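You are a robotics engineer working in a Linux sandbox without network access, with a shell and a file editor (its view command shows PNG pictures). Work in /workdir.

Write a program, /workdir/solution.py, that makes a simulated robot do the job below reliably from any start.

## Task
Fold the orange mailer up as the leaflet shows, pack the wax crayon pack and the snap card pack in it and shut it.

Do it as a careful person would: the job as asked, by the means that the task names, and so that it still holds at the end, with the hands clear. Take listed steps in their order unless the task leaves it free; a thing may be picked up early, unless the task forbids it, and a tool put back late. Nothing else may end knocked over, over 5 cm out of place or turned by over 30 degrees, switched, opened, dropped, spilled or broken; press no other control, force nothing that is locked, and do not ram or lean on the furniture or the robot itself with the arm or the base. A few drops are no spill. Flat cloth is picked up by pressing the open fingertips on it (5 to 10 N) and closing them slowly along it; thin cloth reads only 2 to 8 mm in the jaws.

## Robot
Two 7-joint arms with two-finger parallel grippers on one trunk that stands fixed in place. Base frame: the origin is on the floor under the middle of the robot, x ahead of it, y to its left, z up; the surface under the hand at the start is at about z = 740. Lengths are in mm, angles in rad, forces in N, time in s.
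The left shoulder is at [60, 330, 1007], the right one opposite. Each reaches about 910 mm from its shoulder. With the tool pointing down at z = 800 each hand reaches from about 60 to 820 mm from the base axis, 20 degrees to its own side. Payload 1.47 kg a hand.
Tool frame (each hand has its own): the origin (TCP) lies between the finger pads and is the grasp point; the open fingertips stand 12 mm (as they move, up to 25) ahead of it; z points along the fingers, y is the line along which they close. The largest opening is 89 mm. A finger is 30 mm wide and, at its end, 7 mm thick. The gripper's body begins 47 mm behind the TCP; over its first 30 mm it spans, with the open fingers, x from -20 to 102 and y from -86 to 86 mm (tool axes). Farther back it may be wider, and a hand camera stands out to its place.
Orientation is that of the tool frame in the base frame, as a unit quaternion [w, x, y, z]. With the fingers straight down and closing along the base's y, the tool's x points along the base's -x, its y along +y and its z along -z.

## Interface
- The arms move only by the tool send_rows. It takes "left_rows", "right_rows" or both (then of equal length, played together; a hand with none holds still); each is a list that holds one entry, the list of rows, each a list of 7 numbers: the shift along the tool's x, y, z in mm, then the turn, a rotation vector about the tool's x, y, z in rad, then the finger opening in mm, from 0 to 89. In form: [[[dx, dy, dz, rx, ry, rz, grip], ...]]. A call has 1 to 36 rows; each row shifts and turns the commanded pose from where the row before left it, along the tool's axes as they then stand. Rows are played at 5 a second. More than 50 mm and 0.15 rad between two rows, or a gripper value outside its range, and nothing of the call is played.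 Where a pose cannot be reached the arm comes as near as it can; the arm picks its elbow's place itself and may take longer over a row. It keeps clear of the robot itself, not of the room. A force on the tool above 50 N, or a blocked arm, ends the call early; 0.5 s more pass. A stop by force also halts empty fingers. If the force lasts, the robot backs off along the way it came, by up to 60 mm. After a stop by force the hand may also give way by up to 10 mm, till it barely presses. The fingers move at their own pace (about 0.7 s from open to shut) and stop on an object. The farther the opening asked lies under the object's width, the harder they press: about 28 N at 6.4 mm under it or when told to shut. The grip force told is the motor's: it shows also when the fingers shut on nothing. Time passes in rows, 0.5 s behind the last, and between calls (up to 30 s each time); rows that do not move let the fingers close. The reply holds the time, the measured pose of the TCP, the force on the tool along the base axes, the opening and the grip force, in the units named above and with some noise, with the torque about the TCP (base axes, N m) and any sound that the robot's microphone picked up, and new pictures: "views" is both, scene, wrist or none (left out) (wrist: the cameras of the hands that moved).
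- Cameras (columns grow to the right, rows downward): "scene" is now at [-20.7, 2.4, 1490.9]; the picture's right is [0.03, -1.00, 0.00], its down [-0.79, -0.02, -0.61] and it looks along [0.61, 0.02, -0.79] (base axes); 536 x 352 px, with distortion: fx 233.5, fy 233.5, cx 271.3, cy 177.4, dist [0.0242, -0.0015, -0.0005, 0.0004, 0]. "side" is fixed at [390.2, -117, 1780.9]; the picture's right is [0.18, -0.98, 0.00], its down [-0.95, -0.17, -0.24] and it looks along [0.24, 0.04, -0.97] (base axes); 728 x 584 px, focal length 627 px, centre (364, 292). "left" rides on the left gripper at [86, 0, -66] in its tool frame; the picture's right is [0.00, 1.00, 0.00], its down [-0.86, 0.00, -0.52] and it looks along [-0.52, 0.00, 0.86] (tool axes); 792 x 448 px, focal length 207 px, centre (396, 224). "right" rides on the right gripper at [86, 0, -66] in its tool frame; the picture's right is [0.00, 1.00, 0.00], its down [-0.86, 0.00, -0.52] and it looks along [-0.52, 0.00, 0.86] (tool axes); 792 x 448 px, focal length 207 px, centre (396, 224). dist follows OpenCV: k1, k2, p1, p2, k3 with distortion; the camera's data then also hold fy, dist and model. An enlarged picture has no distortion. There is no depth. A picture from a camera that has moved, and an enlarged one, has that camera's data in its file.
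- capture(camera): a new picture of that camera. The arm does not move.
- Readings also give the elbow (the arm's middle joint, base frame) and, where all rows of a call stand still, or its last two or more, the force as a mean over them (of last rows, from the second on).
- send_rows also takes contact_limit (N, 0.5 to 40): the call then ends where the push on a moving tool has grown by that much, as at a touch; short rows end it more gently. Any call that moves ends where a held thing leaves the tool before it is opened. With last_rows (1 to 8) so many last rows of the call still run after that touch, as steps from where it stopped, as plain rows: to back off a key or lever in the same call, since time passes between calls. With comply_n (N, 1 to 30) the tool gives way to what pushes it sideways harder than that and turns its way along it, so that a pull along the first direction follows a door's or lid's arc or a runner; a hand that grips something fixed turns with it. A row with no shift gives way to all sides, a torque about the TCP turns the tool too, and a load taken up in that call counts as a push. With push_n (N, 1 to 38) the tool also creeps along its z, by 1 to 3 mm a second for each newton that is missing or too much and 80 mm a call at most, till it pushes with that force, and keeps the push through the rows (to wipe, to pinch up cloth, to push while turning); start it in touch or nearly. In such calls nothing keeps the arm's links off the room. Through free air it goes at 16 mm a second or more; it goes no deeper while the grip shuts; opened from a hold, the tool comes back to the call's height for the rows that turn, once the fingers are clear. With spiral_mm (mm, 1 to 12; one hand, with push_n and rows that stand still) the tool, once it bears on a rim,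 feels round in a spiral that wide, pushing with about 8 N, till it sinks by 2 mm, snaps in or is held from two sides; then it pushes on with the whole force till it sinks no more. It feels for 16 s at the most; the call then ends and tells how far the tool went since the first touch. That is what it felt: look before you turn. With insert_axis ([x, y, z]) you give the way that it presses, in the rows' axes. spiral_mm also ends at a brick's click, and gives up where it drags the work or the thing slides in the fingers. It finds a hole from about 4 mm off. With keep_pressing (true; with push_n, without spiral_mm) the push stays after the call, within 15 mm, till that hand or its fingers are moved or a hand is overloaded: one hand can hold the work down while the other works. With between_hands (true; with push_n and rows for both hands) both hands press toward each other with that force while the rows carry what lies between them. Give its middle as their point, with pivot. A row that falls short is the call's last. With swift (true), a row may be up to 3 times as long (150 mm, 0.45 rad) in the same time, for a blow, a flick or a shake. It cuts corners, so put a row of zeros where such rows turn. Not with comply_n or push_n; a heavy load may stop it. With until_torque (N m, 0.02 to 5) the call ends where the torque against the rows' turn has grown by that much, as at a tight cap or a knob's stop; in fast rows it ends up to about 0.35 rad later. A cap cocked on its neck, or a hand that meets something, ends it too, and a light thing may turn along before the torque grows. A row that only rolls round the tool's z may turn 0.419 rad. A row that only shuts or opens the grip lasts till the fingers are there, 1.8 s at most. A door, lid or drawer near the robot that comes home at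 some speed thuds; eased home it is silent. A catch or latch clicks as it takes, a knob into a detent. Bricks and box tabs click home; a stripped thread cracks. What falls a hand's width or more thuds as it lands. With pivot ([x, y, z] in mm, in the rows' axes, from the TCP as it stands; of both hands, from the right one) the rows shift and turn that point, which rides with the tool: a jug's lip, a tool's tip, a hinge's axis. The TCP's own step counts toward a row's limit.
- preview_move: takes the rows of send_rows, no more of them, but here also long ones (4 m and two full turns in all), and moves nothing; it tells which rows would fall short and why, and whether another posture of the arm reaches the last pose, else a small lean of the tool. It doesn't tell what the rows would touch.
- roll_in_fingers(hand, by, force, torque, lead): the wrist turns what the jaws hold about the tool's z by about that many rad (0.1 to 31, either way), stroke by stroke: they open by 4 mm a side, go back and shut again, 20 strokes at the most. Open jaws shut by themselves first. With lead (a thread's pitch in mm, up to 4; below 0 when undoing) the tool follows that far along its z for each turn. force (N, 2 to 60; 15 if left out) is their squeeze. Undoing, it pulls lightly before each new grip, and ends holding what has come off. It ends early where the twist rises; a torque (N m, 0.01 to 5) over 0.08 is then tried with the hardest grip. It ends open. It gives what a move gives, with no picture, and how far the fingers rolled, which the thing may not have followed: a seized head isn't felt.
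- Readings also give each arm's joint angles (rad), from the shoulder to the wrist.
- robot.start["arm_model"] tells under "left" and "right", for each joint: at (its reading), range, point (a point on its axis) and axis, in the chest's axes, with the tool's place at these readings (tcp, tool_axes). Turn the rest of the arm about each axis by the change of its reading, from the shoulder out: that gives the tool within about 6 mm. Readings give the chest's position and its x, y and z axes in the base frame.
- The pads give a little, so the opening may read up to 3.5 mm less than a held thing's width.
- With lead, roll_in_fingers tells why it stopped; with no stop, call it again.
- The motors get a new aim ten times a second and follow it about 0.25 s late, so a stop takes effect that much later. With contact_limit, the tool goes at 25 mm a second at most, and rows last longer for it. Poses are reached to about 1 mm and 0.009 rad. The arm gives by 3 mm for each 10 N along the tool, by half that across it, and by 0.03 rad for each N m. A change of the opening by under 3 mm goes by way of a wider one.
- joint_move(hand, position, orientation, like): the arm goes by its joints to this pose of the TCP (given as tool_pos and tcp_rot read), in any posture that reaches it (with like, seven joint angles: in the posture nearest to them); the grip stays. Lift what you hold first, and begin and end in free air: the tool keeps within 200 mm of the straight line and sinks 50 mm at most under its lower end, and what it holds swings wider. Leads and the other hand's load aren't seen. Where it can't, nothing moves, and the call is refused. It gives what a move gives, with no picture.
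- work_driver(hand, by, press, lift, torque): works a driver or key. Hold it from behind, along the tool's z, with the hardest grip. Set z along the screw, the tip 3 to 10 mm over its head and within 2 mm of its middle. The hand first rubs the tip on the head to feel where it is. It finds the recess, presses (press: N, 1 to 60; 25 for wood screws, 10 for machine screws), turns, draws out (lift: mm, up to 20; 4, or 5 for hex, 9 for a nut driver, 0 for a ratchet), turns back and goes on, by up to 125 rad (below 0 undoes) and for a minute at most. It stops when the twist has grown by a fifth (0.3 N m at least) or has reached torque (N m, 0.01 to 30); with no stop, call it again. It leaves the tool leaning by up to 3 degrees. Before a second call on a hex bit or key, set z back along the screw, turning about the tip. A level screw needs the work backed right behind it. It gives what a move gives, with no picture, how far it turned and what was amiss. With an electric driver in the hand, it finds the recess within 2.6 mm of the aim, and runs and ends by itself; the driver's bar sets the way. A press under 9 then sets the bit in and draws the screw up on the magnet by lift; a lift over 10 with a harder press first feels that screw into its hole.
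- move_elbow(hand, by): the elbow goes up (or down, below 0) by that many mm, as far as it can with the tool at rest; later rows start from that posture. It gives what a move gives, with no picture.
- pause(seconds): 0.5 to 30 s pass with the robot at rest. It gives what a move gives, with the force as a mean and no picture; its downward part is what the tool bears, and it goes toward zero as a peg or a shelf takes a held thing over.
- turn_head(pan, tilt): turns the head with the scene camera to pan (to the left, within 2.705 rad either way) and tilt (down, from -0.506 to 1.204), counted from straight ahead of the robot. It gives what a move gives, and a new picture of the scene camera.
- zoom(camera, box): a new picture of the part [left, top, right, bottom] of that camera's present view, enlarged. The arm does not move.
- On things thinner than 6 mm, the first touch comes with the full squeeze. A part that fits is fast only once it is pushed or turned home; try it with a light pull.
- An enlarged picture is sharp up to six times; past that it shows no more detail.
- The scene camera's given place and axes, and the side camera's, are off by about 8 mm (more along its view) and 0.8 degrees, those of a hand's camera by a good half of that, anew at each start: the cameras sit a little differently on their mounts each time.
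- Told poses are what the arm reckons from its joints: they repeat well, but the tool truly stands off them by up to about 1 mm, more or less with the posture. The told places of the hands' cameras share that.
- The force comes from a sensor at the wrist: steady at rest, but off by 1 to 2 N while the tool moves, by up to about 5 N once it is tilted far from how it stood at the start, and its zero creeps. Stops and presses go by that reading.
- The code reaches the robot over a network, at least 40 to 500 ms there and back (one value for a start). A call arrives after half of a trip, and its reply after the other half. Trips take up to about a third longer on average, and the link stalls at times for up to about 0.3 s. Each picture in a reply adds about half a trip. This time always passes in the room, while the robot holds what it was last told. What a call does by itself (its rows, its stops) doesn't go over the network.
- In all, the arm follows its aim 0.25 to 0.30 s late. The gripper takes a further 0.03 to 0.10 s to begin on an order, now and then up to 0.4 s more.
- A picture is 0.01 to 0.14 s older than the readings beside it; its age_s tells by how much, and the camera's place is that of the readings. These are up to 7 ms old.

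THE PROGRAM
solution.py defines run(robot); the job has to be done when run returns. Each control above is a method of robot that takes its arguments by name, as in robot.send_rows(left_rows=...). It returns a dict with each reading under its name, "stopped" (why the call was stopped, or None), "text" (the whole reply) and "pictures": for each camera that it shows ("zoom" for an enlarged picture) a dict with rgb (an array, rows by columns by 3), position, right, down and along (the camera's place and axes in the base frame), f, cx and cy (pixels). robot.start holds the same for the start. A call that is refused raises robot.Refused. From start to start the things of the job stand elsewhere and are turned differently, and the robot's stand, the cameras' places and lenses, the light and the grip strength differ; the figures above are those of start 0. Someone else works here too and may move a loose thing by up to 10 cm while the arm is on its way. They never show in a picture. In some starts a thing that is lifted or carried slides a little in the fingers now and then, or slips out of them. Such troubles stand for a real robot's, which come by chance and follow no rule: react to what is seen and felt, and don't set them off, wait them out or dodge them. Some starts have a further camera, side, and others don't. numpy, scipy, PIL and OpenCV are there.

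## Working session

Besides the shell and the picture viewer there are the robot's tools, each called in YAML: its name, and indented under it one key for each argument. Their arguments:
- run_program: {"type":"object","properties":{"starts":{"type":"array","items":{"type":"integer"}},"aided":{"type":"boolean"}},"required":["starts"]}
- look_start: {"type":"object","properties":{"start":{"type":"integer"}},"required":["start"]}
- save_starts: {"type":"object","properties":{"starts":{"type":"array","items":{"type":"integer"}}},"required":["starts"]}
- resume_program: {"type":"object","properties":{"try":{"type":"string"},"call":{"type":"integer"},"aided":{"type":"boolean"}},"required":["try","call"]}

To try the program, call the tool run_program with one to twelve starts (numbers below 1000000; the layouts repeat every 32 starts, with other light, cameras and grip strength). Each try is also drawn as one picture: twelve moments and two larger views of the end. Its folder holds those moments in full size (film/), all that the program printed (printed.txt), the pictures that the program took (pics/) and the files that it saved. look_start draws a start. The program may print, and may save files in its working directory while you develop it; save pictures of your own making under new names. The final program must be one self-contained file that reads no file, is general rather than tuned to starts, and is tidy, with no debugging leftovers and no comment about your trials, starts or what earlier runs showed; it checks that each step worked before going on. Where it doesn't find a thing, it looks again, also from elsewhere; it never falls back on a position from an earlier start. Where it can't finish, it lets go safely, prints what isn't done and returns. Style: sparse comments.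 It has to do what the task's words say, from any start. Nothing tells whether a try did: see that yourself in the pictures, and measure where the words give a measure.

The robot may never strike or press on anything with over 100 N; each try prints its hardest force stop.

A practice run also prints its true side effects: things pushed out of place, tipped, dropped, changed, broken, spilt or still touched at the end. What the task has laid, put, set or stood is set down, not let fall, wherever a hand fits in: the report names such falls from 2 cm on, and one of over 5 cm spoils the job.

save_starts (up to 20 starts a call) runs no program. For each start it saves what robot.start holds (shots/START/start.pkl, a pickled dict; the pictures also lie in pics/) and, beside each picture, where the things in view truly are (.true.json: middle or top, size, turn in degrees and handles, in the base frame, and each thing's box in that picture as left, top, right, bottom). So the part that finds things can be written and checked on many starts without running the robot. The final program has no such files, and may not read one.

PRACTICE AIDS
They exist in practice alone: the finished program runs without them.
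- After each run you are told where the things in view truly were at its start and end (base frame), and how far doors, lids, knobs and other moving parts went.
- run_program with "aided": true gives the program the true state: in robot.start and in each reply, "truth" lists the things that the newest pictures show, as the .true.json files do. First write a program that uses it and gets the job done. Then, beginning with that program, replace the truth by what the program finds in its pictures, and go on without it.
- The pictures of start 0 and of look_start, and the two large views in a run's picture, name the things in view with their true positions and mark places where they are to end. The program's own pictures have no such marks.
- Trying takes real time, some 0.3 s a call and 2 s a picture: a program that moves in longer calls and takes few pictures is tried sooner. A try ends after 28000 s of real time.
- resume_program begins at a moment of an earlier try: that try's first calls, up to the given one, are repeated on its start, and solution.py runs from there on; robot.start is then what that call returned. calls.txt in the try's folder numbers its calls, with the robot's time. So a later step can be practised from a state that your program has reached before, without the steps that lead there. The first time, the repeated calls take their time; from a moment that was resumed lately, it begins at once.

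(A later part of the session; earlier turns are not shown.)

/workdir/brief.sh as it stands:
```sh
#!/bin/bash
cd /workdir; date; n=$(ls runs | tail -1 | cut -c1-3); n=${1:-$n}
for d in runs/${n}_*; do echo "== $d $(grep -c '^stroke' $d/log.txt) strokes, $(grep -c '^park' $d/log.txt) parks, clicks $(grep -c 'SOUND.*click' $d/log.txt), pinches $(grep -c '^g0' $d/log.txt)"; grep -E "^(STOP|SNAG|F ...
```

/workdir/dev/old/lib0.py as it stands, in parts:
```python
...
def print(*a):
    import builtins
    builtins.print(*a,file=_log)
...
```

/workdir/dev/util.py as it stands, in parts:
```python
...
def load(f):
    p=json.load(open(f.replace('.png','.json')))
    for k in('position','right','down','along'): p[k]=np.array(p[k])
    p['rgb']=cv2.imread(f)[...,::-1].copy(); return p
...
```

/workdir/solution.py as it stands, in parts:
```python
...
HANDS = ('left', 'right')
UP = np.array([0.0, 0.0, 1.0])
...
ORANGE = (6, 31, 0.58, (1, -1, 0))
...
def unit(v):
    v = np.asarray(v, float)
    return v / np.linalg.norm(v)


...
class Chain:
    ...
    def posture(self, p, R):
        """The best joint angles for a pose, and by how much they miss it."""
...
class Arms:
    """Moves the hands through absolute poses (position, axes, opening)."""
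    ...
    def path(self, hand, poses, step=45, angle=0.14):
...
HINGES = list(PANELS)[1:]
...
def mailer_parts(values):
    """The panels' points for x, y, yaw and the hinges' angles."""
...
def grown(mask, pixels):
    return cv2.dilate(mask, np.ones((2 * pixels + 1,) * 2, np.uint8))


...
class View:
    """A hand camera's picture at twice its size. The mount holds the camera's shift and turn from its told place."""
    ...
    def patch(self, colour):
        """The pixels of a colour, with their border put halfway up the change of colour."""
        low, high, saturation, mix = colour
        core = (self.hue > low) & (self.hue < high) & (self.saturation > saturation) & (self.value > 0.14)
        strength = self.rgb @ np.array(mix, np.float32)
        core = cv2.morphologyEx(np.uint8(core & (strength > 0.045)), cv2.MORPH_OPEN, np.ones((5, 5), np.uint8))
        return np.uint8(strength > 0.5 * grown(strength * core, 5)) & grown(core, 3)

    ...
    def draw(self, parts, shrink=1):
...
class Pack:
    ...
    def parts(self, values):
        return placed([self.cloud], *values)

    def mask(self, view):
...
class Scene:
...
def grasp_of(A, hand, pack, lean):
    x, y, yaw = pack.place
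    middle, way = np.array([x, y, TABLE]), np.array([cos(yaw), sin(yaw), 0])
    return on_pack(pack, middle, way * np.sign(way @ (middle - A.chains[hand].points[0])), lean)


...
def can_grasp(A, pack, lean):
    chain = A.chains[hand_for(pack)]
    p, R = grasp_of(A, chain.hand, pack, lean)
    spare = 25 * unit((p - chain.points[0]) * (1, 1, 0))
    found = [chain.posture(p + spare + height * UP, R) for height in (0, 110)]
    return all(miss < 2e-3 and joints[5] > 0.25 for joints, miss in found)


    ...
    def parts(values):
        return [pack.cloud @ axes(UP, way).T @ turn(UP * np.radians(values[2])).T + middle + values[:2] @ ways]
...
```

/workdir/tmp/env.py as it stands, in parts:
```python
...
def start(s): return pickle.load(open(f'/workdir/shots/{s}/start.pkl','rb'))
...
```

```bash
cd /workdir && ./brief.sh 067; cut -c1-200 runs/067_start33/log.txt; echo; cut -c1-200 runs/067_start57/log.txt | head -60; ls runs/067_start33/pics runs/067_start57/pics | head -60
```

```text
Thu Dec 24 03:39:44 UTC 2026
== runs/067_start32 1 strokes, 1 parks, clicks 2, pinches 2
DONE
== runs/067_start33 0 strokes, 2 parks, clicks 0, pinches 0
FAILED there is no room for the wax crayon pack at the side
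== runs/067_start35 2 strokes, 1 parks, clicks 2, pinches 3
DONE
== runs/067_start36 1 strokes, 1 parks, clicks 2, pinches 3
JUMP 17 wax crayon pack [565.0, 312.0, 749.0] [614.0, 302.0, 749.0]
SNAG move the wax crayon pack aside stopped in row 7 (left hand): the held thing left the tool; the commanded pose is now the measured one
DONE
== runs/067_start44 1 strokes, 2 parks, clicks 2, pinches 3
DONE
== runs/067_start46 1 strokes, 1 parks, clicks 2, pinches 3
DONE
== runs/067_start47 1 strokes, 2 parks, clicks 2, pinches 2
DONE
== runs/067_start48 1 strokes, 1 parks, clicks 2, pinches 3
DONE
== runs/067_start52 1 strokes, 2 parks, clicks 2, pinches 2
DONE
== runs/067_start53 1 strokes, 1 parks, clicks 2, pinches 2
DONE
== runs/067_start56 2 strokes, 1 parks, clicks 2, pinches 2
DONE
== runs/067_start57 0 strokes, 5 parks, clicks 0, pinches 0
FAILED failed to move the snap card pack aside
 blank [545.6 25.1 298. ] 0.001 [-3.9 -0.3 -1.1 -0. -0.1 -0.1] [4.2 -2.4 9.4 -0.4 -0.1 0. ]
 blank [547.3 22.2 298.3] 0.001 [-7.2 1.8 0. 0.2 0.1 -0.4] [2.8 -1.4 9.5 -0.5 -0.2 -0.3]
edge 359.0
 pack snap [657.7 -327.2 87.1] 0.000 err [-1.3 -1.2 0.1] z749 t0
park snap card pack [657.7 -327.2 87.1] [590. -410. 740.] 0
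 pack snap [657.9 -327.3 86.7] 0.000 err [-1.1 -1.3 -0.3] z749 t0
 pack snap [658. -326.4 86.9] 0.000 err [-1. -0.4 -0.1] z749 t0
grasp c19 R[359 -68 4] F[0 0 0] o56.0 | 548,23,741 y-62 t0 | 
 look [547.3 22.2 298.3] 0.000 err [-0.7 -0.8 0.3] 
MARK move the snap card pack aside call 27 t=43 548,23,741 y-62 t0 | 
 pack snap [588.4 -410.6 0. ] 0.000 err [-1.6 -0.6 0. ] z749 t0
 pack wax [677.6 301. 48.8] 0.000 err [-0.4 -0. -0.2] z749 t0
park wax crayon pack [677.6 301. 48.8] None 0
FAILED there is no room for the wax crayon pack at the side

 blank [546.3 32.8 272.6] 0.001 [-0.1 -0.7 -2.5 -0.2 -0.2 0.2] [0.2 -0.6 6.2 0.1 0.6 0.2]
 blank [544.5 32.6 272.4] 0.001 [-1.1 -1.6 -3.5 -0.2 -0.1 0.4] [1.4 -2. 4.8 0.1 0.4 0.3]
edge 360.0
 pack snap [603.5 -293.7 -68.8] 0.000 err [-0.5 -1.7 0.2] z749 t0
park snap card pack [603.5 -293.7 -68.8] [550. -450. 740.] 0
 pack snap [601.3 -290.4 -68.8] 0.021 err [-2.7 1.6 0.2] z749 t0
 pack snap [600.4 -288.5 -68.3] 0.012 err [-3.6 3.5 0.7] z749 t0
grasp c19 R[323 42 4] F[0 0 0] o56.1 | 545,34,741 y-88 t0 | 
 look [544.7 32.5 272.5] 0.000 err [-0.3 -1.5 0.5] 
MARK move the snap card pack aside call 27 t=36 545,34,741 y-88 t0 | 
 pack snap [554.8 -450.2 0.1] 0.000 err [-2.2 -1.2 0.1] z749 t0
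park snap card pack [554.8 -450.2 0.1] [550. -410. 740.] 0
 pack snap [552.3 -451.7 0.2] 0.003 err [-4.7 -2.7 0.2] z749 t0
 pack snap [552.2 -451.7 -0.1] 0.000 err [-4.8 -2.7 -0.1] z749 t0
grasp c35 R[483 -14 4] F[0 0 0] o56.1 | 545,34,741 y-88 t0 | 
 look [544.7 32.4 272.5] 0.000 err [-0.3 -1.6 0.5] 
MARK move the snap card pack aside call 43 t=52 545,34,741 y-88 t0 | 
 pack snap [552.8 -411.7 3.6] 0.000 err [-2.2 -2.7 3.6] z749 t0
park snap card pack [552.8 -411.7 3.6] [550. -410. 740.] 0
 pack snap [551.2 -410.9 0. ] 0.000 err [-3.8 -1.9 0. ] z749 t0
 pack snap [587.3 -398.5 1.8] 0.000 err [-5.7 -4.5 -0.2] z749 t0
 pack snap [616.8 -386.8 3.4] 0.002 err [-2.2 -1.8 -0.6] z749 t0
 pack snap [617.1 -386.9 3.5] 0.000 err [-1.9 -1.9 -0.5] z749 t0
grasp c55 R[422 54 5] F[0 0 0] o56.1 | 545,34,741 y-88 t0 | 
 look [544.7 32.3 272.5] 0.000 err [-0.3 -1.7 0.5] 
MARK move the snap card pack aside call 63 t=70 545,34,741 y-88 t0 | 
 pack snap [550.1 -411.8 3.8] 0.000 err [-1.9 -2.8 3.8] z749 t0
park snap card pack [550.1 -411.8 3.8] [550. -410. 740.] 0
 pack snap [548.2 -411. 0.3] 0.000 err [-3.8 -2. 0.3] z749 t0
 pack snap [549.7 -411.2 0.1] 0.000 err [-2.3 -2.2 0.1] z749 t0
grasp c71 R[444 -14 5] F[0 0 0] o56.1 | 545,34,741 y-88 t0 | 
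 look [544.6 32.6 272.5] 0.000 err [-0.4 -1.4 0.5] 
MARK move the snap card pack aside call 79 t=87 545,34,741 y-88 t0 | 
 pack snap [550.2 -411.9 3.6] 0.000 err [-2.8 -2.9 3.6] z749 t0
park snap card pack [550.2 -411.9 3.6] [550. -410. 740.] 0
 pack snap [548.7 -411.2 -0. ] 0.000 err [-4.3 -2.2 -0. ] z749 t0
 pack snap [549.2 -411.2 0. ] 0.004 err [-3.8 -2.2 0. ] z749 t0
grasp c87 R[444 -15 4] F[0 0 0] o56.1 | 545,34,741 y-88 t0 | 
 look [544.5 32.6 272.5] 0.000 err [-0.5 -1.4 0.5] 
MARK move the snap card pack aside call 95 t=103 545,34,741 y-88 t0 | 
 pack snap [551.6 -412.3 3.9] 0.000 err [-1.4 -2.3 3.9] z749 t0
FAILED failed to move the snap card pack aside
runs/067_start33/pics:
000_left.json
000_left.png
000_right.json
000_right.png
000_scene.json
000_scene.png
000_side.json
000_side.png
002_left.json
002_left.png
003_right.json
003_right.png
006_left.json
006_left.png
007_right.json
007_right.png
012_left.json
012_left.png
013_right.json
013_right.png
019_right.json
019_right.png
021_right.json
021_right.png
032_left.json
032_left.png
033_right.json
033_right.png

runs/067_start57/pics:
000_left.json
000_left.png
000_right.json
000_right.png
000_scene.json
000_scene.png
000_side.json
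000_side.png
002_left.json
002_left.png
003_right.json
003_right.png
005_left.json
005_left.png
006_right.json
006_right.png
012_left.json
012_left.png
013_right.json
013_right.png
018_right.json
018_right.png
020_right.json
020_right.png
031_left.json
031_left.png
032_right.json
032_right.png
037_right.json
```

```bash
cd /workdir && cat dev/util.py; python3 - <<'P'
import cv2,numpy as np
ims=[]
for d,fs in (('067_start33',['006_left','007_right','032_left','033_right']),('067_start57',['005_left','006_right','012_left','013_right'])):
    x=[cv2.imread(f'runs/{d}/pics/{f}.png') for f in fs]
    ims+= [np.hstack(x[:2]),np.hstack(x[2:])]
cv2.imwrite('tmp/a.png',np.vstack(ims))
P
```

```text
import json,glob,numpy as np,cv2,sys,os
def load(f):
    p=json.load(open(f.replace('.png','.json')))
    for k in('position','right','down','along'): p[k]=np.array(p[k])
    p['rgb']=cv2.imread(f)[...,::-1].copy(); return p
def proj(p,P):
    d=P-np.asarray(p['position']); z=d@np.asarray(p['along']); x=d@np.asarray(p['right'])/z; y=d@np.asarray(p['down'])/z
    if 'dist' in p:
        k1,k2,p1,p2,k3=p['dist']; r2=x*x+y*y; g=1+k1*r2+k2*r2*r2+k3*r2**3
        x,y=x*g+2*p1*x*y+p2*(r2+2*x*x), y*g+p1*(r2+2*y*y)+2*p2*x*y
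    return np.stack([p['f']*x+p['cx'],p.get('fy',p['f'])*y+p['cy']],-1)
def plane(p,o,eu,ev,ur,vr,s):
    us=np.arange(ur[0],ur[1],1/s); vs=np.arange(vr[1],vr[0],-1/s)
    P=np.asarray(o,float)+us[None,:,None]*np.asarray(eu,float)+vs[:,None,None]*np.asarray(ev,float)
    uv=proj(p,P).astype(np.float32)
    return cv2.remap(p['rgb'],uv[...,0],uv[...,1],cv2.INTER_LINEAR)
def grid(im,ur,vr,s,step=10,lab=20):
    im=im.copy(); ov=im.copy()
    for u in range(int(np.ceil(ur[0]/step))*step,int(ur[1]),step):
        x=int(round((u-ur[0])*s)); cv2.line(ov,(x,0),(x,im.shape[0]),(0,0,255) if u%50==0 else (255,255,255),1)
    for v in range(int(np.ceil(vr[0]/step))*step,int(vr[1]),step):
        y=int(round((vr[1]-v)*s)); cv2.line(ov,(0,y),(im.shape[1],y),(0,0,255) if v%50==0 else (255,255,255),1)
    im=cv2.addWeighted(im,0.7,ov,0.3,0)
    for u in range(int(np.ceil(ur[0]/lab))*lab,int(ur[1]),lab): cv2.putText(im,str(u),(int((u-ur[0])*s)-10,12),0,0.4,(255,255,0),1)
    for v in range(int(np.ceil(vr[0]/lab))*lab,int(vr[1]),lab): cv2.putText(im,str(v),(2,int((vr[1]-v)*s)+4),0,0.4,(255,255,0),1)
    return im
def sheet(files,out,cols=3,w=640):
    ims=[]
    for f in files:
        i=cv2.imread(f); i=cv2.resize(i,(w,int(i.shape[0]*w/i.shape[1])),interpolation=cv2.INTER_AREA); cv2.putText(i,os.path.basename(f)[:-4],(4,16),0,0.55,(0,255,255),1); ims.append(i)
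    H=max(i.shape[0] for i in ims); ims=[np.pad(i,((0,H-i.shape[0]),(0,0),(0,0))) for i in ims]
    while len(ims)%cols: ims.append(np.zeros_like(ims[0]))
    cv2.imwrite(out,np.vstack([np.hstack(ims[k:k+cols]) for k in range(0,len(ims),cols)]))
```

View /workdir/tmp/a.png

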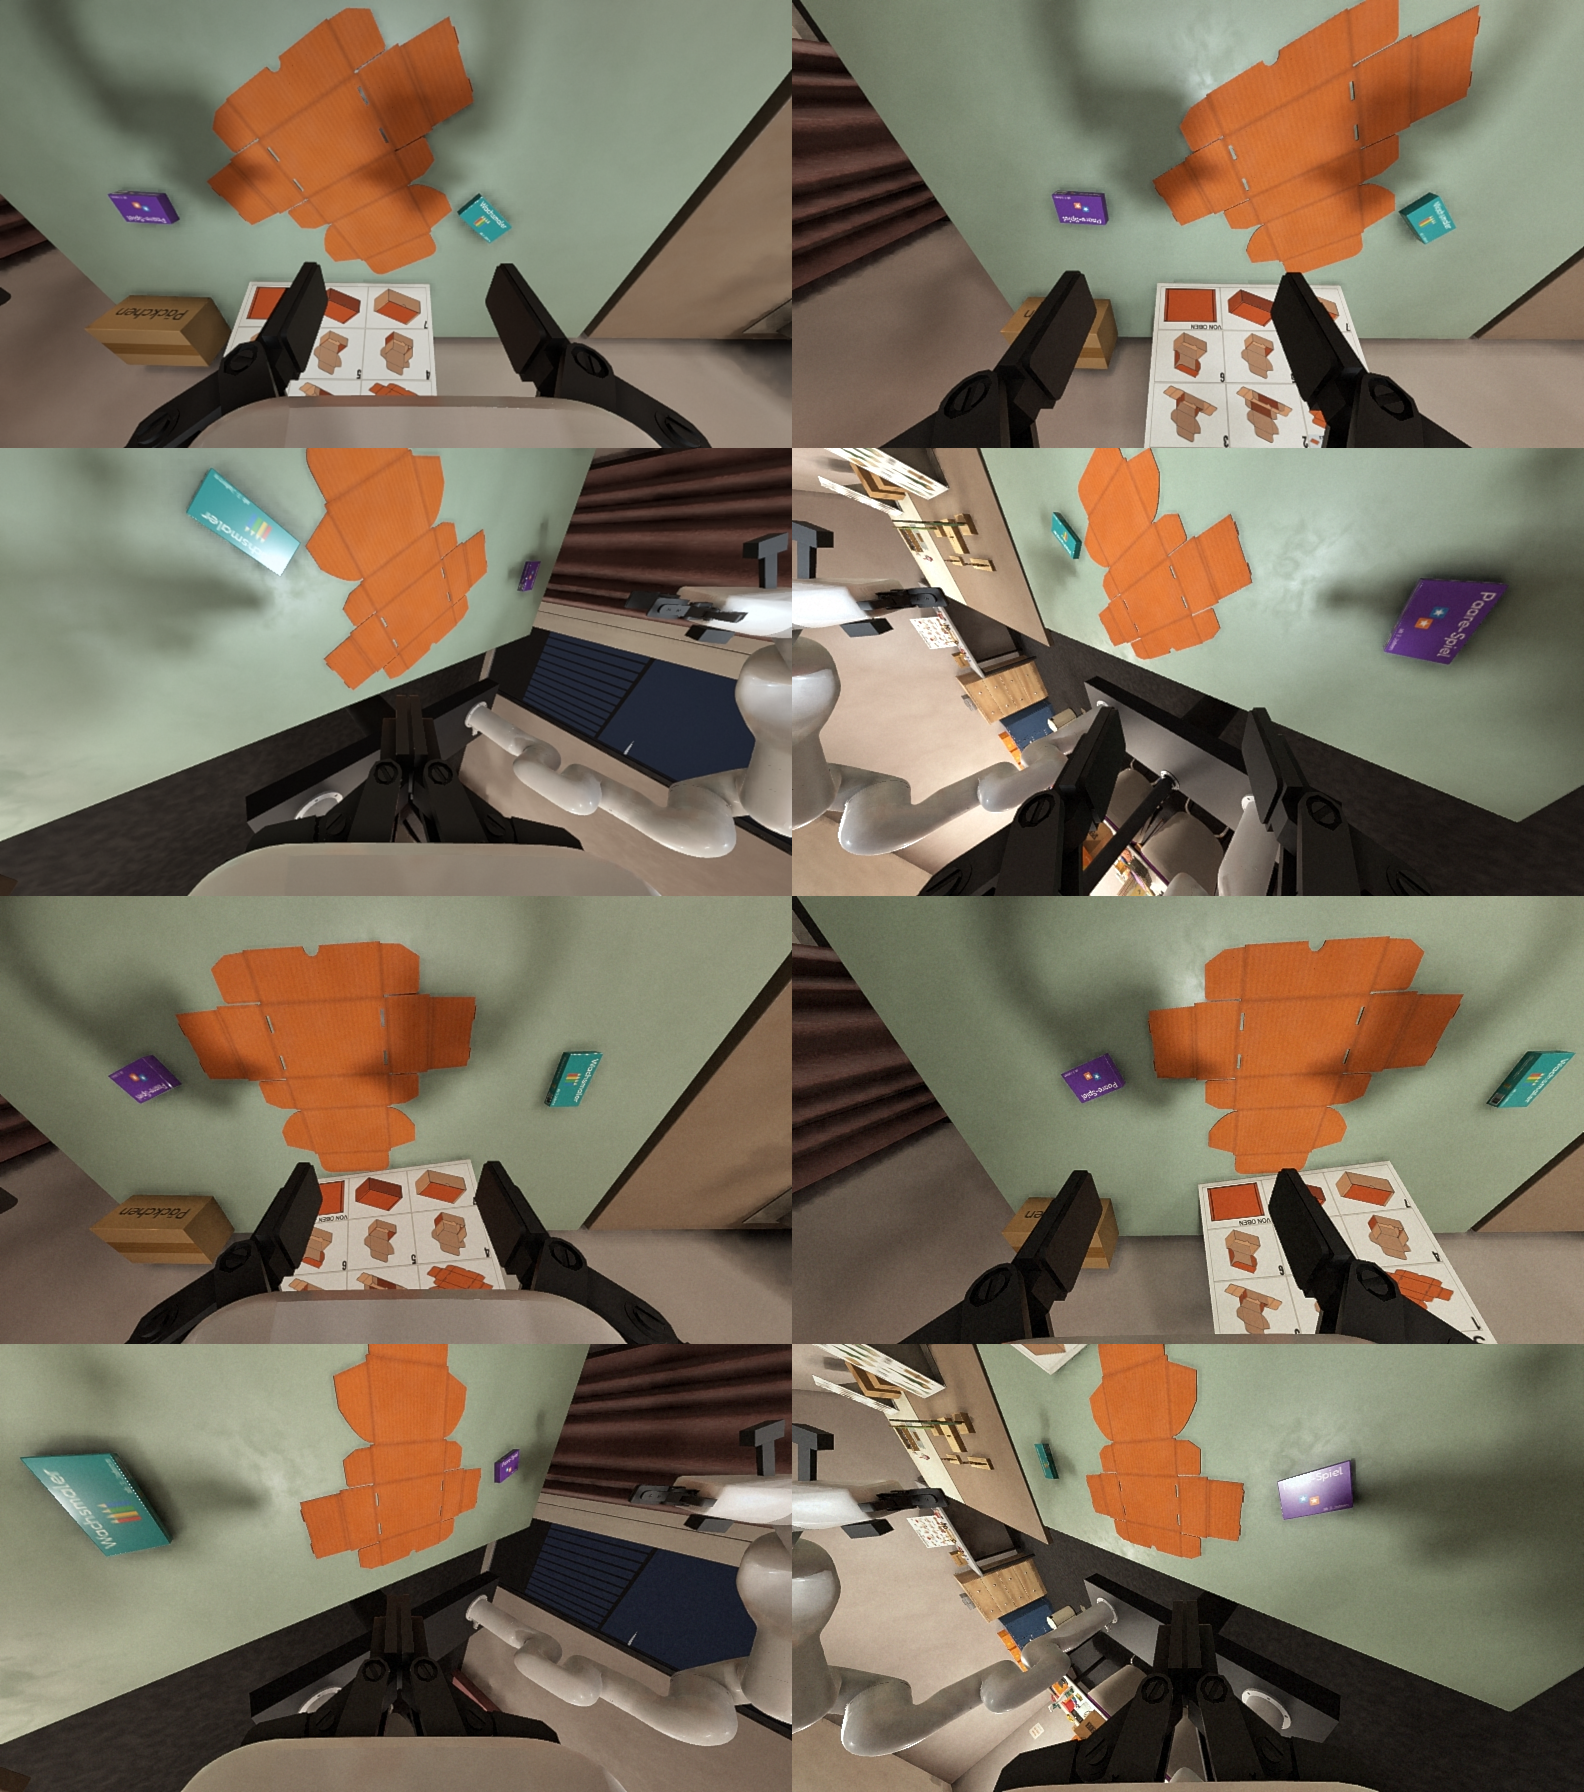

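```bash
cd /workdir && ls shots | head -40 | tr '\n' ' '; cat > tmp/t1.py <<'P'
import sys,pickle,numpy as np,os
sys.path.insert(0,'/workdir'); os.chdir('/workdir/tmp')
from solution import *
st0=pickle.load(open('/workdir/shots/25/start.pkl','rb'))
class R: start=st0
A=Arms(R)
cards=Pack('snap card pack', (82, 56, 19), (255, 315, 0.27, (0.5, -1, 0.5)), 15)
cray=Pack('wax crayon pack', (95, 52, 18), (138, 200, 0.27, (-1, 0.5, 0.5)), 0)
for pack,s in ((cards,-1),(cards,1),(cray,1),(cray,-1)):
    print(pack.name,s)
    for y in (380,410,450,490):
        row=''
        for x in range(500,760,20):
            pack.place=np.array([x,s*y,0.]); row+=' %d:%s'%(x,'Y' if can_grasp(A,pack,pack.lean) else '-')
        print(y,row)
cards.place=np.array([551.6,-412.3,3.9]); ch=A.chains['right']; p,R_=grasp_of(A,'right',cards,15)
for h in (0,110): print(ch.posture(p+25*unit((p-ch.points[0])*(1,1,0))+h*UP,R_))
P
python3 tmp/t1.py
```

```text
0 1 10 11 12 13 14 15 16 17 18 19 2 20 21 22 23 24 25 26 27 28 29 3 30 31 4 5 6 7 8 9 snap card pack -1
380  500:- 520:- 540:- 560:- 580:- 600:Y 620:Y 640:Y 660:Y 680:Y 700:Y 720:Y 740:Y
410  500:- 520:- 540:- 560:- 580:Y 600:Y 620:Y 640:Y 660:Y 680:Y 700:Y 720:Y 740:Y
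450  500:- 520:- 540:- 560:- 580:Y 600:Y 620:Y 640:Y 660:Y 680:Y 700:Y 720:Y 740:Y
490  500:- 520:- 540:- 560:Y 580:Y 600:Y 620:Y 640:Y 660:Y 680:Y 700:Y 720:Y 740:Y
snap card pack 1
380  500:- 520:- 540:- 560:- 580:- 600:Y 620:Y 640:Y 660:Y 680:Y 700:Y 720:Y 740:Y
410  500:- 520:- 540:- 560:- 580:Y 600:Y 620:Y 640:Y 660:Y 680:Y 700:Y 720:Y 740:Y
450  500:- 520:- 540:- 560:- 580:Y 600:Y 620:Y 640:Y 660:Y 680:Y 700:Y 720:Y 740:Y
490  500:- 520:- 540:- 560:Y 580:Y 600:Y 620:Y 640:Y 660:Y 680:Y 700:Y 720:Y 740:Y
wax crayon pack 1
380  500:Y 520:Y 540:Y 560:Y 580:Y 600:Y 620:Y 640:Y 660:Y 680:Y 700:Y 720:Y 740:Y
410  500:Y 520:Y 540:Y 560:Y 580:Y 600:Y 620:Y 640:Y 660:Y 680:Y 700:Y 720:Y 740:Y
450  500:Y 520:Y 540:Y 560:Y 580:Y 600:Y 620:Y 640:Y 660:Y 680:Y 700:Y 720:Y 740:-
490  500:Y 520:Y 540:Y 560:Y 580:Y 600:Y 620:Y 640:Y 660:Y 680:Y 700:Y 720:Y 740:-
wax crayon pack -1
380  500:Y 520:Y 540:Y 560:Y 580:Y 600:Y 620:Y 640:Y 660:Y 680:Y 700:Y 720:Y 740:Y
410  500:Y 520:Y 540:Y 560:Y 580:Y 600:Y 620:Y 640:Y 660:Y 680:Y 700:Y 720:Y 740:Y
450  500:Y 520:Y 540:Y 560:Y 580:Y 600:Y 620:Y 640:Y 660:Y 680:Y 700:Y 720:Y 740:-
490  500:Y 520:Y 540:Y 560:Y 580:Y 600:Y 620:Y 640:Y 660:Y 680:Y 700:Y 720:Y 740:-
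(array([-0.4,  0.4,  0.2,  2.3,  0. ,  0.2, -0.3]), np.float64(1.4461961593458954e-07))
(array([-0.2,  0.1,  0. ,  2.2,  0.1,  0.5, -0.4]), np.float64(9.810362692591783e-09))
```

save_starts:
  starts: [100,101,102,103,104,105,106,107,108,109,110,111,112,113,114,115,116,117,118,119]

```text
shots/100: start.pkl, pics/000_scene.true.json, pics/000_right.true.json, pics/000_left.true.json, pics/000_side.true.json
shots/101: start.pkl, pics/000_scene.true.json, pics/000_right.true.json, pics/000_left.true.json, pics/000_side.true.json
shots/102: start.pkl, pics/000_scene.true.json, pics/000_right.true.json, pics/000_left.true.json, pics/000_side.true.json
shots/103: start.pkl, pics/000_scene.true.json, pics/000_right.true.json, pics/000_left.true.json, pics/000_side.true.json
shots/104: start.pkl, pics/000_scene.true.json, pics/000_right.true.json, pics/000_left.true.json, pics/000_side.true.json
shots/105: start.pkl, pics/000_scene.true.json, pics/000_right.true.json, pics/000_left.true.json, pics/000_side.true.json
shots/106: start.pkl, pics/000_scene.true.json, pics/000_right.true.json, pics/000_left.true.json, pics/000_side.true.json
shots/107: start.pkl, pics/000_scene.true.json, pics/000_right.true.json, pics/000_left.true.json, pics/000_side.true.json
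shots/108: start.pkl, pics/000_scene.true.json, pics/000_right.true.json, pics/000_left.true.json, pics/000_side.true.json
shots/109: start.pkl, pics/000_scene.true.json, pics/000_right.true.json, pics/000_left.true.json, pics/000_side.true.json
shots/110: start.pkl, pics/000_scene.true.json, pics/000_right.true.json, pics/000_left.true.json, pics/000_side.true.json
shots/111: start.pkl, pics/000_scene.true.json, pics/000_right.true.json, pics/000_left.true.json, pics/000_side.true.json
shots/112: start.pkl, pics/000_scene.true.json, pics/000_right.true.json, pics/000_left.true.json, pics/000_side.true.json
shots/113: start.pkl, pics/000_scene.true.json, pics/000_right.true.json, pics/000_left.true.json, pics/000_side.true.json
shots/114: start.pkl, pics/000_scene.true.json, pics/000_right.true.json, pics/000_left.true.json, pics/000_side.true.json
shots/115: start.pkl, pics/000_scene.true.json, pics/000_right.true.json, pics/000_left.true.json, pics/000_side.true.json
shots/116: start.pkl, pics/000_scene.true.json, pics/000_right.true.json, pics/000_left.true.json, pics/000_side.true.json
shots/117: start.pkl, pics/000_scene.true.json, pics/000_right.true.json, pics/000_left.true.json, pics/000_side.true.json
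shots/118: start.pkl, pics/000_scene.true.json, pics/000_right.true.json, pics/000_left.true.json, pics/000_side.true.json
shots/119: start.pkl, pics/000_scene.true.json, pics/000_right.true.json, pics/000_left.true.json, pics/000_side.true.json
```

save_starts:
  starts: [120,121,122,123,124,125,126,127,128,129,130,131,132,133,134,135,136,137,138,139]

```text
shots/120: start.pkl, pics/000_scene.true.json, pics/000_right.true.json, pics/000_left.true.json, pics/000_side.true.json
shots/121: start.pkl, pics/000_scene.true.json, pics/000_right.true.json, pics/000_left.true.json, pics/000_side.true.json
shots/122: start.pkl, pics/000_scene.true.json, pics/000_right.true.json, pics/000_left.true.json, pics/000_side.true.json
shots/123: start.pkl, pics/000_scene.true.json, pics/000_right.true.json, pics/000_left.true.json, pics/000_side.true.json
shots/124: start.pkl, pics/000_scene.true.json, pics/000_right.true.json, pics/000_left.true.json, pics/000_side.true.json
shots/125: start.pkl, pics/000_scene.true.json, pics/000_right.true.json, pics/000_left.true.json, pics/000_side.true.json
shots/126: start.pkl, pics/000_scene.true.json, pics/000_right.true.json, pics/000_left.true.json, pics/000_side.true.json
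shots/127: start.pkl, pics/000_scene.true.json, pics/000_right.true.json, pics/000_left.true.json, pics/000_side.true.json
shots/128: start.pkl, pics/000_scene.true.json, pics/000_right.true.json, pics/000_left.true.json, pics/000_side.true.json
shots/129: start.pkl, pics/000_scene.true.json, pics/000_right.true.json, pics/000_left.true.json, pics/000_side.true.json
shots/130: start.pkl, pics/000_scene.true.json, pics/000_right.true.json, pics/000_left.true.json, pics/000_side.true.json
shots/131: start.pkl, pics/000_scene.true.json, pics/000_right.true.json, pics/000_left.true.json, pics/000_side.true.json
shots/132: start.pkl, pics/000_scene.true.json, pics/000_right.true.json, pics/000_left.true.json, pics/000_side.true.json
shots/133: start.pkl, pics/000_scene.true.json, pics/000_right.true.json, pics/000_left.true.json, pics/000_side.true.json
shots/134: start.pkl, pics/000_scene.true.json, pics/000_right.true.json, pics/000_left.true.json, pics/000_side.true.json
shots/135: start.pkl, pics/000_scene.true.json, pics/000_right.true.json, pics/000_left.true.json, pics/000_side.true.json
shots/136: start.pkl, pics/000_scene.true.json, pics/000_right.true.json, pics/000_left.true.json, pics/000_side.true.json
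shots/137: start.pkl, pics/000_scene.true.json, pics/000_right.true.json, pics/000_left.true.json, pics/000_side.true.json
shots/138: start.pkl, pics/000_scene.true.json, pics/000_right.true.json, pics/000_left.true.json, pics/000_side.true.json
shots/139: start.pkl, pics/000_scene.true.json, pics/000_right.true.json, pics/000_left.true.json, pics/000_side.true.json
```

save_starts:
  starts: [140,141,142,143,144,145,146,147,148,149,150,151,152,153,154,155,156,157,158,159]

```text
shots/140: start.pkl, pics/000_scene.true.json, pics/000_right.true.json, pics/000_left.true.json, pics/000_side.true.json
shots/141: start.pkl, pics/000_scene.true.json, pics/000_right.true.json, pics/000_left.true.json, pics/000_side.true.json
shots/142: start.pkl, pics/000_scene.true.json, pics/000_right.true.json, pics/000_left.true.json, pics/000_side.true.json
shots/143: start.pkl, pics/000_scene.true.json, pics/000_right.true.json, pics/000_left.true.json, pics/000_side.true.json
shots/144: start.pkl, pics/000_scene.true.json, pics/000_right.true.json, pics/000_left.true.json, pics/000_side.true.json
shots/145: start.pkl, pics/000_scene.true.json, pics/000_right.true.json, pics/000_left.true.json, pics/000_side.true.json
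shots/146: start.pkl, pics/000_scene.true.json, pics/000_right.true.json, pics/000_left.true.json, pics/000_side.true.json
shots/147: start.pkl, pics/000_scene.true.json, pics/000_right.true.json, pics/000_left.true.json, pics/000_side.true.json
shots/148: start.pkl, pics/000_scene.true.json, pics/000_right.true.json, pics/000_left.true.json, pics/000_side.true.json
shots/149: start.pkl, pics/000_scene.true.json, pics/000_right.true.json, pics/000_left.true.json, pics/000_side.true.json
shots/150: start.pkl, pics/000_scene.true.json, pics/000_right.true.json, pics/000_left.true.json, pics/000_side.true.json
shots/151: start.pkl, pics/000_scene.true.json, pics/000_right.true.json, pics/000_left.true.json, pics/000_side.true.json
shots/152: start.pkl, pics/000_scene.true.json, pics/000_right.true.json, pics/000_left.true.json, pics/000_side.true.json
shots/153: start.pkl, pics/000_scene.true.json, pics/000_right.true.json, pics/000_left.true.json, pics/000_side.true.json
shots/154: start.pkl, pics/000_scene.true.json, pics/000_right.true.json, pics/000_left.true.json, pics/000_side.true.json
shots/155: start.pkl, pics/000_scene.true.json, pics/000_right.true.json, pics/000_left.true.json, pics/000_side.true.json
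shots/156: start.pkl, pics/000_scene.true.json, pics/000_right.true.json, pics/000_left.true.json, pics/000_side.true.json
shots/157: start.pkl, pics/000_scene.true.json, pics/000_right.true.json, pics/000_left.true.json, pics/000_side.true.json
shots/158: start.pkl, pics/000_scene.true.json, pics/000_right.true.json, pics/000_left.true.json, pics/000_side.true.json
shots/159: start.pkl, pics/000_scene.true.json, pics/000_right.true.json, pics/000_left.true.json, pics/000_side.true.json
```

```bash
cd /workdir && ls shots/100 shots/100/pics; python3 -c "
import json,glob
f=glob.glob('shots/100/pics/*left.true.json')[0]; t=json.load(open(f)); print(type(t)); 
for x in (t if isinstance(t,list) else t.get('things',t)): 
    if 'mailer ' not in x['name']: print(x)
"
```

```text
shots/100:
pics
start.pkl

shots/100/pics:
000_left.json
000_left.png
000_left.true.json
000_right.json
000_right.png
000_right.true.json
000_scene.json
000_scene.png
000_scene.true.json
000_side.json
000_side.png
000_side.true.json
<class 'dict'>
{'name': 'orange mailer', 'centre': [426.0, -2.0, 741.0], 'size': [186.0, 113.0, 3.0], 'yaw': -115.0, 'tilt': 0, 'foot_top_z': [740.0, 743.0], 'box': [236, 75, 379, 206]}
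{'name': 'wax crayon pack', 'centre': [523.0, 321.0, 749.0], 'size': [95.0, 52.0, 18.0], 'yaw': -63.0, 'tilt': 0, 'foot_top_z': [740.0, 758.0], 'box': [474, 185, 540, 235]}
{'name': 'snap card pack', 'centre': [560.0, -361.0, 749.0], 'size': [82.0, 56.0, 19.0], 'yaw': 35.0, 'tilt': 0, 'foot_top_z': [740.0, 759.0], 'box': [78, 203, 155, 255]}
```

```bash
cd /workdir && cat > tmp/t2.py <<'P'
import sys,pickle,numpy as np,os,json,glob
sys.path.insert(0,'/workdir'); os.chdir('/workdir/tmp')
from solution import *
EDGE={**{i:360 for i in range(32)},**{i:310 for i in (3,4,6,12,18,26,28,29)},**{i:410 for i in (5,7,8,13,14,15,17,21,27)},24:510}
rows=[]
for d in sorted(glob.glob('/workdir/shots/*'),key=lambda s:int(s.split('/')[-1])):
    n=int(d.split('/')[-1]); s=pickle.load(open(d+'/start.pkl','rb'))
    T={}
    for f in glob.glob(d+'/pics/*.true.json'):
        t=json.load(open(f)); T.update({x['name']:x for x in t['things']}) if 'things' in t else print(t.keys())
    m=T['orange mailer']; vals=np.r_[m['centre'][:2],m['yaw'],np.zeros(len(HINGES))]
    for h in HANDS:
        v=View(s['pictures'][h],np.zeros(6))
        blank=v.draw(mailer_parts(vals)); dark=grown(np.uint8((v.saturation<0.25)&(v.value<0.2)),6); dark[-110:]=1
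        res=[n,h[0]]
        packs=[]
        for name,size in (('snap card pack',(82,56,19)),('wax crayon pack',(95,52,18))):
            t=T[name]; packs.append(v.draw(Pack(name,size,None,0).parts([*t['centre'][:2],t['yaw']])))
        e=EDGE[n%32]
        tab=np.zeros_like(blank)
        for x in range(e+30,780,50):
            for y in range(-500,500,50): tab|=v.draw([np.array([[x,y,740],[x+50,y,740],[x+50,y+50,740],[x,y+50,740.]])])
        tab=(tab>0)&(grown(blank|packs[0]|packs[1],18)==0)&(dark==0)
        def stat(mask):
            if mask.sum()<150: return [np.nan]*5
            return [*np.percentile(v.hue[mask],[15,50,85]),np.median(v.saturation[mask]),np.median(v.value[mask])]
        inner=lambda m,k:(grown(1-m,k)==0)&(dark==0)
        rows.append([n,h=='left',*stat(tab),*stat(inner(blank,14)),*stat(inner(packs[0],8)),*stat(inner(packs[1],8)),v.pale[tab].mean()])
R=np.array(rows,float); np.save('stats.npy',R)
np.set_printoptions(precision=2,suppress=True,linewidth=200)
for k,name in enumerate(('table','mailer','cards','crayons')):
    print(name); print(np.nanpercentile(R[:,2+5*k:7+5*k],[0,3,25,50,75,97,100],axis=0))
i=np.argsort(R[:,-1])[:12]; print(R[i][:,[0,1,2,3,4,5,6,-1]])
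P
python3 tmp/t2.py
```

```text
table
[[ 37.24  42.85  44.33   0.12   0.41]
 [ 50.47  53.32  55.44   0.12   0.51]
 [ 66.2   69.5   72.2    0.15   0.6 ]
 [ 73.71  76.63  79.3    0.16   0.65]
 [ 81.51  85.51  88.64   0.18   0.7 ]
 [ 97.13 101.45 107.01   0.22   0.81]
 [129.29 134.19 136.3    0.29   0.92]]
mailer
[[19.18 20.31 20.79  0.66  0.66]
 [20.58 21.29 21.78  0.7   0.72]
 [21.4  22.28 23.06  0.73  0.82]
 [22.19 23.24 23.97  0.75  0.88]
 [22.95 24.07 24.82  0.76  0.94]
 [24.56 26.44 27.82  0.78  1.  ]
 [27.16 32.09 34.9   0.8   1.  ]]
cards
[[ 21.51 266.79 268.03   0.21   0.15]
 [233.31 270.85 272.83   0.37   0.36]
 [271.97 274.67 279.49   0.47   0.48]
 [275.72 277.95 284.99   0.51   0.54]
 [278.44 280.65 291.69   0.54   0.62]
 [285.35 289.4  307.85   0.58   0.74]
 [295.75 303.22 318.84   0.59   0.86]]
crayons
[[ 29.13  34.42 167.75   0.31   0.1 ]
 [ 75.08 161.93 170.2    0.4    0.41]
 [151.94 170.99 173.94   0.52   0.55]
 [161.7  173.56 175.52   0.59   0.6 ]
 [166.65 175.2  177.04   0.62   0.64]
 [173.23 178.35 179.79   0.67   0.77]
 [177.71 180.39 181.07   0.68   0.82]]
[[152.     1.    37.24  83.77  86.38   0.15   0.65   0.82]
 [149.     0.    66.54  71.52  74.73   0.17   0.41   0.83]
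 [111.     1.    79.51  81.76  83.37   0.15   0.8    0.9 ]
 [114.     0.    52.81  55.11  58.65   0.21   0.58   0.91]
 [117.     0.    57.8   61.11  63.08   0.19   0.51   0.92]
 [120.     0.    54.01  57.    59.49   0.17   0.66   0.93]
 [ 15.     1.    73.07  75.01  76.52   0.16   0.68   0.93]
 [142.     1.    70.12  73.21  78.19   0.16   0.59   0.93]
 [ 14.     1.    65.31  67.9   70.74   0.16   0.64   0.93]
 [125.     1.    70.52  75.52  78.54   0.18   0.52   0.94]
 [155.     1.    61.4   66.2   69.47   0.18   0.65   0.94]
 [129.     1.    74.47  77.42  79.88   0.17   0.76   0.95]]
```

```bash
cd /workdir && cat > tmp/t3.py <<'P'
import sys,pickle,numpy as np,os,json,glob
sys.path.insert(0,'/workdir'); os.chdir('/workdir/tmp')
from solution import *
R=np.load('stats.npy'); np.set_printoptions(precision=2,suppress=True,linewidth=200)
i=np.argsort(-R[:,9])[:8]; print(R[i][:,:12])
j=np.argsort(-R[:,3])[:5]; print(R[j][:,:12]); k=np.argsort(R[:,3])[:5]; print(R[k][:,:12])
ims=[]
for r in [*R[i[:3]],R[j[0]],R[k[0]],R[np.argmin(R[:,6])]]:
    h='left' if r[1] else 'right'; s=pickle.load(open('/workdir/shots/%d/start.pkl'%r[0],'rb')); v=View(s['pictures'][h],np.zeros(6))
    im=np.uint8(v.rgb[...,::-1]*255).copy(); m=v.patch(ORANGE)
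    cv2.drawContours(im,cv2.findContours(m,cv2.RETR_LIST,cv2.CHAIN_APPROX_NONE)[0],-1,(255,0,0),2)
    cv2.drawContours(im,cv2.findContours(np.uint8(v.pale),cv2.RETR_LIST,cv2.CHAIN_APPROX_NONE)[0],-1,(0,255,0),1)
    cv2.putText(im,'%d %s'%(r[0],h),(20,50),0,1.5,(0,255,255),3); ims.append(cv2.resize(im,None,fx=.5,fy=.5,interpolation=cv2.INTER_AREA))
cv2.imwrite('a.png',np.vstack([np.hstack(ims[k:k+2]) for k in (0,2,4)]))
P
python3 tmp/t3.py
```

```text
[[ 23.     1.    71.31  79.32  82.02   0.15   0.92  27.16  32.09  34.9    0.66   1.  ]
 [  4.     0.    80.08  84.54  88.49   0.14   0.86  27.13  31.11  32.73   0.67   1.  ]
 [142.     0.    65.48  67.57  72.17   0.17   0.83  22.83  26.59  28.86   0.71   1.  ]
 [150.     0.   125.85 131.8  136.18   0.14   0.73  26.14  27.35  28.44   0.69   0.83]
 [139.     0.    86.52  89.44  91.19   0.13   0.81  24.34  26.47  28.31   0.7    1.  ]
 [120.     1.    85.95  91.3   93.2    0.13   0.87  24.91  26.42  27.85   0.7    1.  ]
 [101.     1.   129.29 134.19 136.3    0.14   0.8   26.41  27.27  27.8    0.68   0.92]
 [157.     0.    53.09  55.44  57.59   0.2    0.79  23.73  26.33  27.76   0.73   1.  ]]
[[101.     1.   129.29 134.19 136.3    0.14   0.8   26.41  27.27  27.8    0.68   0.92]
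 [150.     0.   125.85 131.8  136.18   0.14   0.73  26.14  27.35  28.44   0.69   0.83]
 [124.     0.   115.68 123.02 127.79   0.12   0.67  24.26  25.58  26.38   0.7    0.84]
 [ 20.     1.   107.72 111.28 114.18   0.12   0.71  23.52  24.56  25.32   0.72   0.81]
 [112.     0.   103.75 110.65 120.35   0.12   0.69  21.78  23.48  24.22   0.72   0.88]]
[[  6.     0.    41.48  42.85  44.33   0.29   0.63  19.18  20.94  21.78   0.8    0.86]
 [  0.     0.    46.85  48.61  50.46   0.24   0.64  20.77  21.95  22.65   0.78   0.9 ]
 [136.     1.    49.87  51.31  53.1    0.21   0.73  20.93  22.19  23.76   0.76   1.  ]
 [  6.     1.    49.16  51.35  53.61   0.22   0.65  21.22  23.07  23.89   0.76   0.87]
 [155.     0.    50.58  53.11  54.89   0.22   0.66  20.5   20.96  21.29   0.77   0.98]]
```

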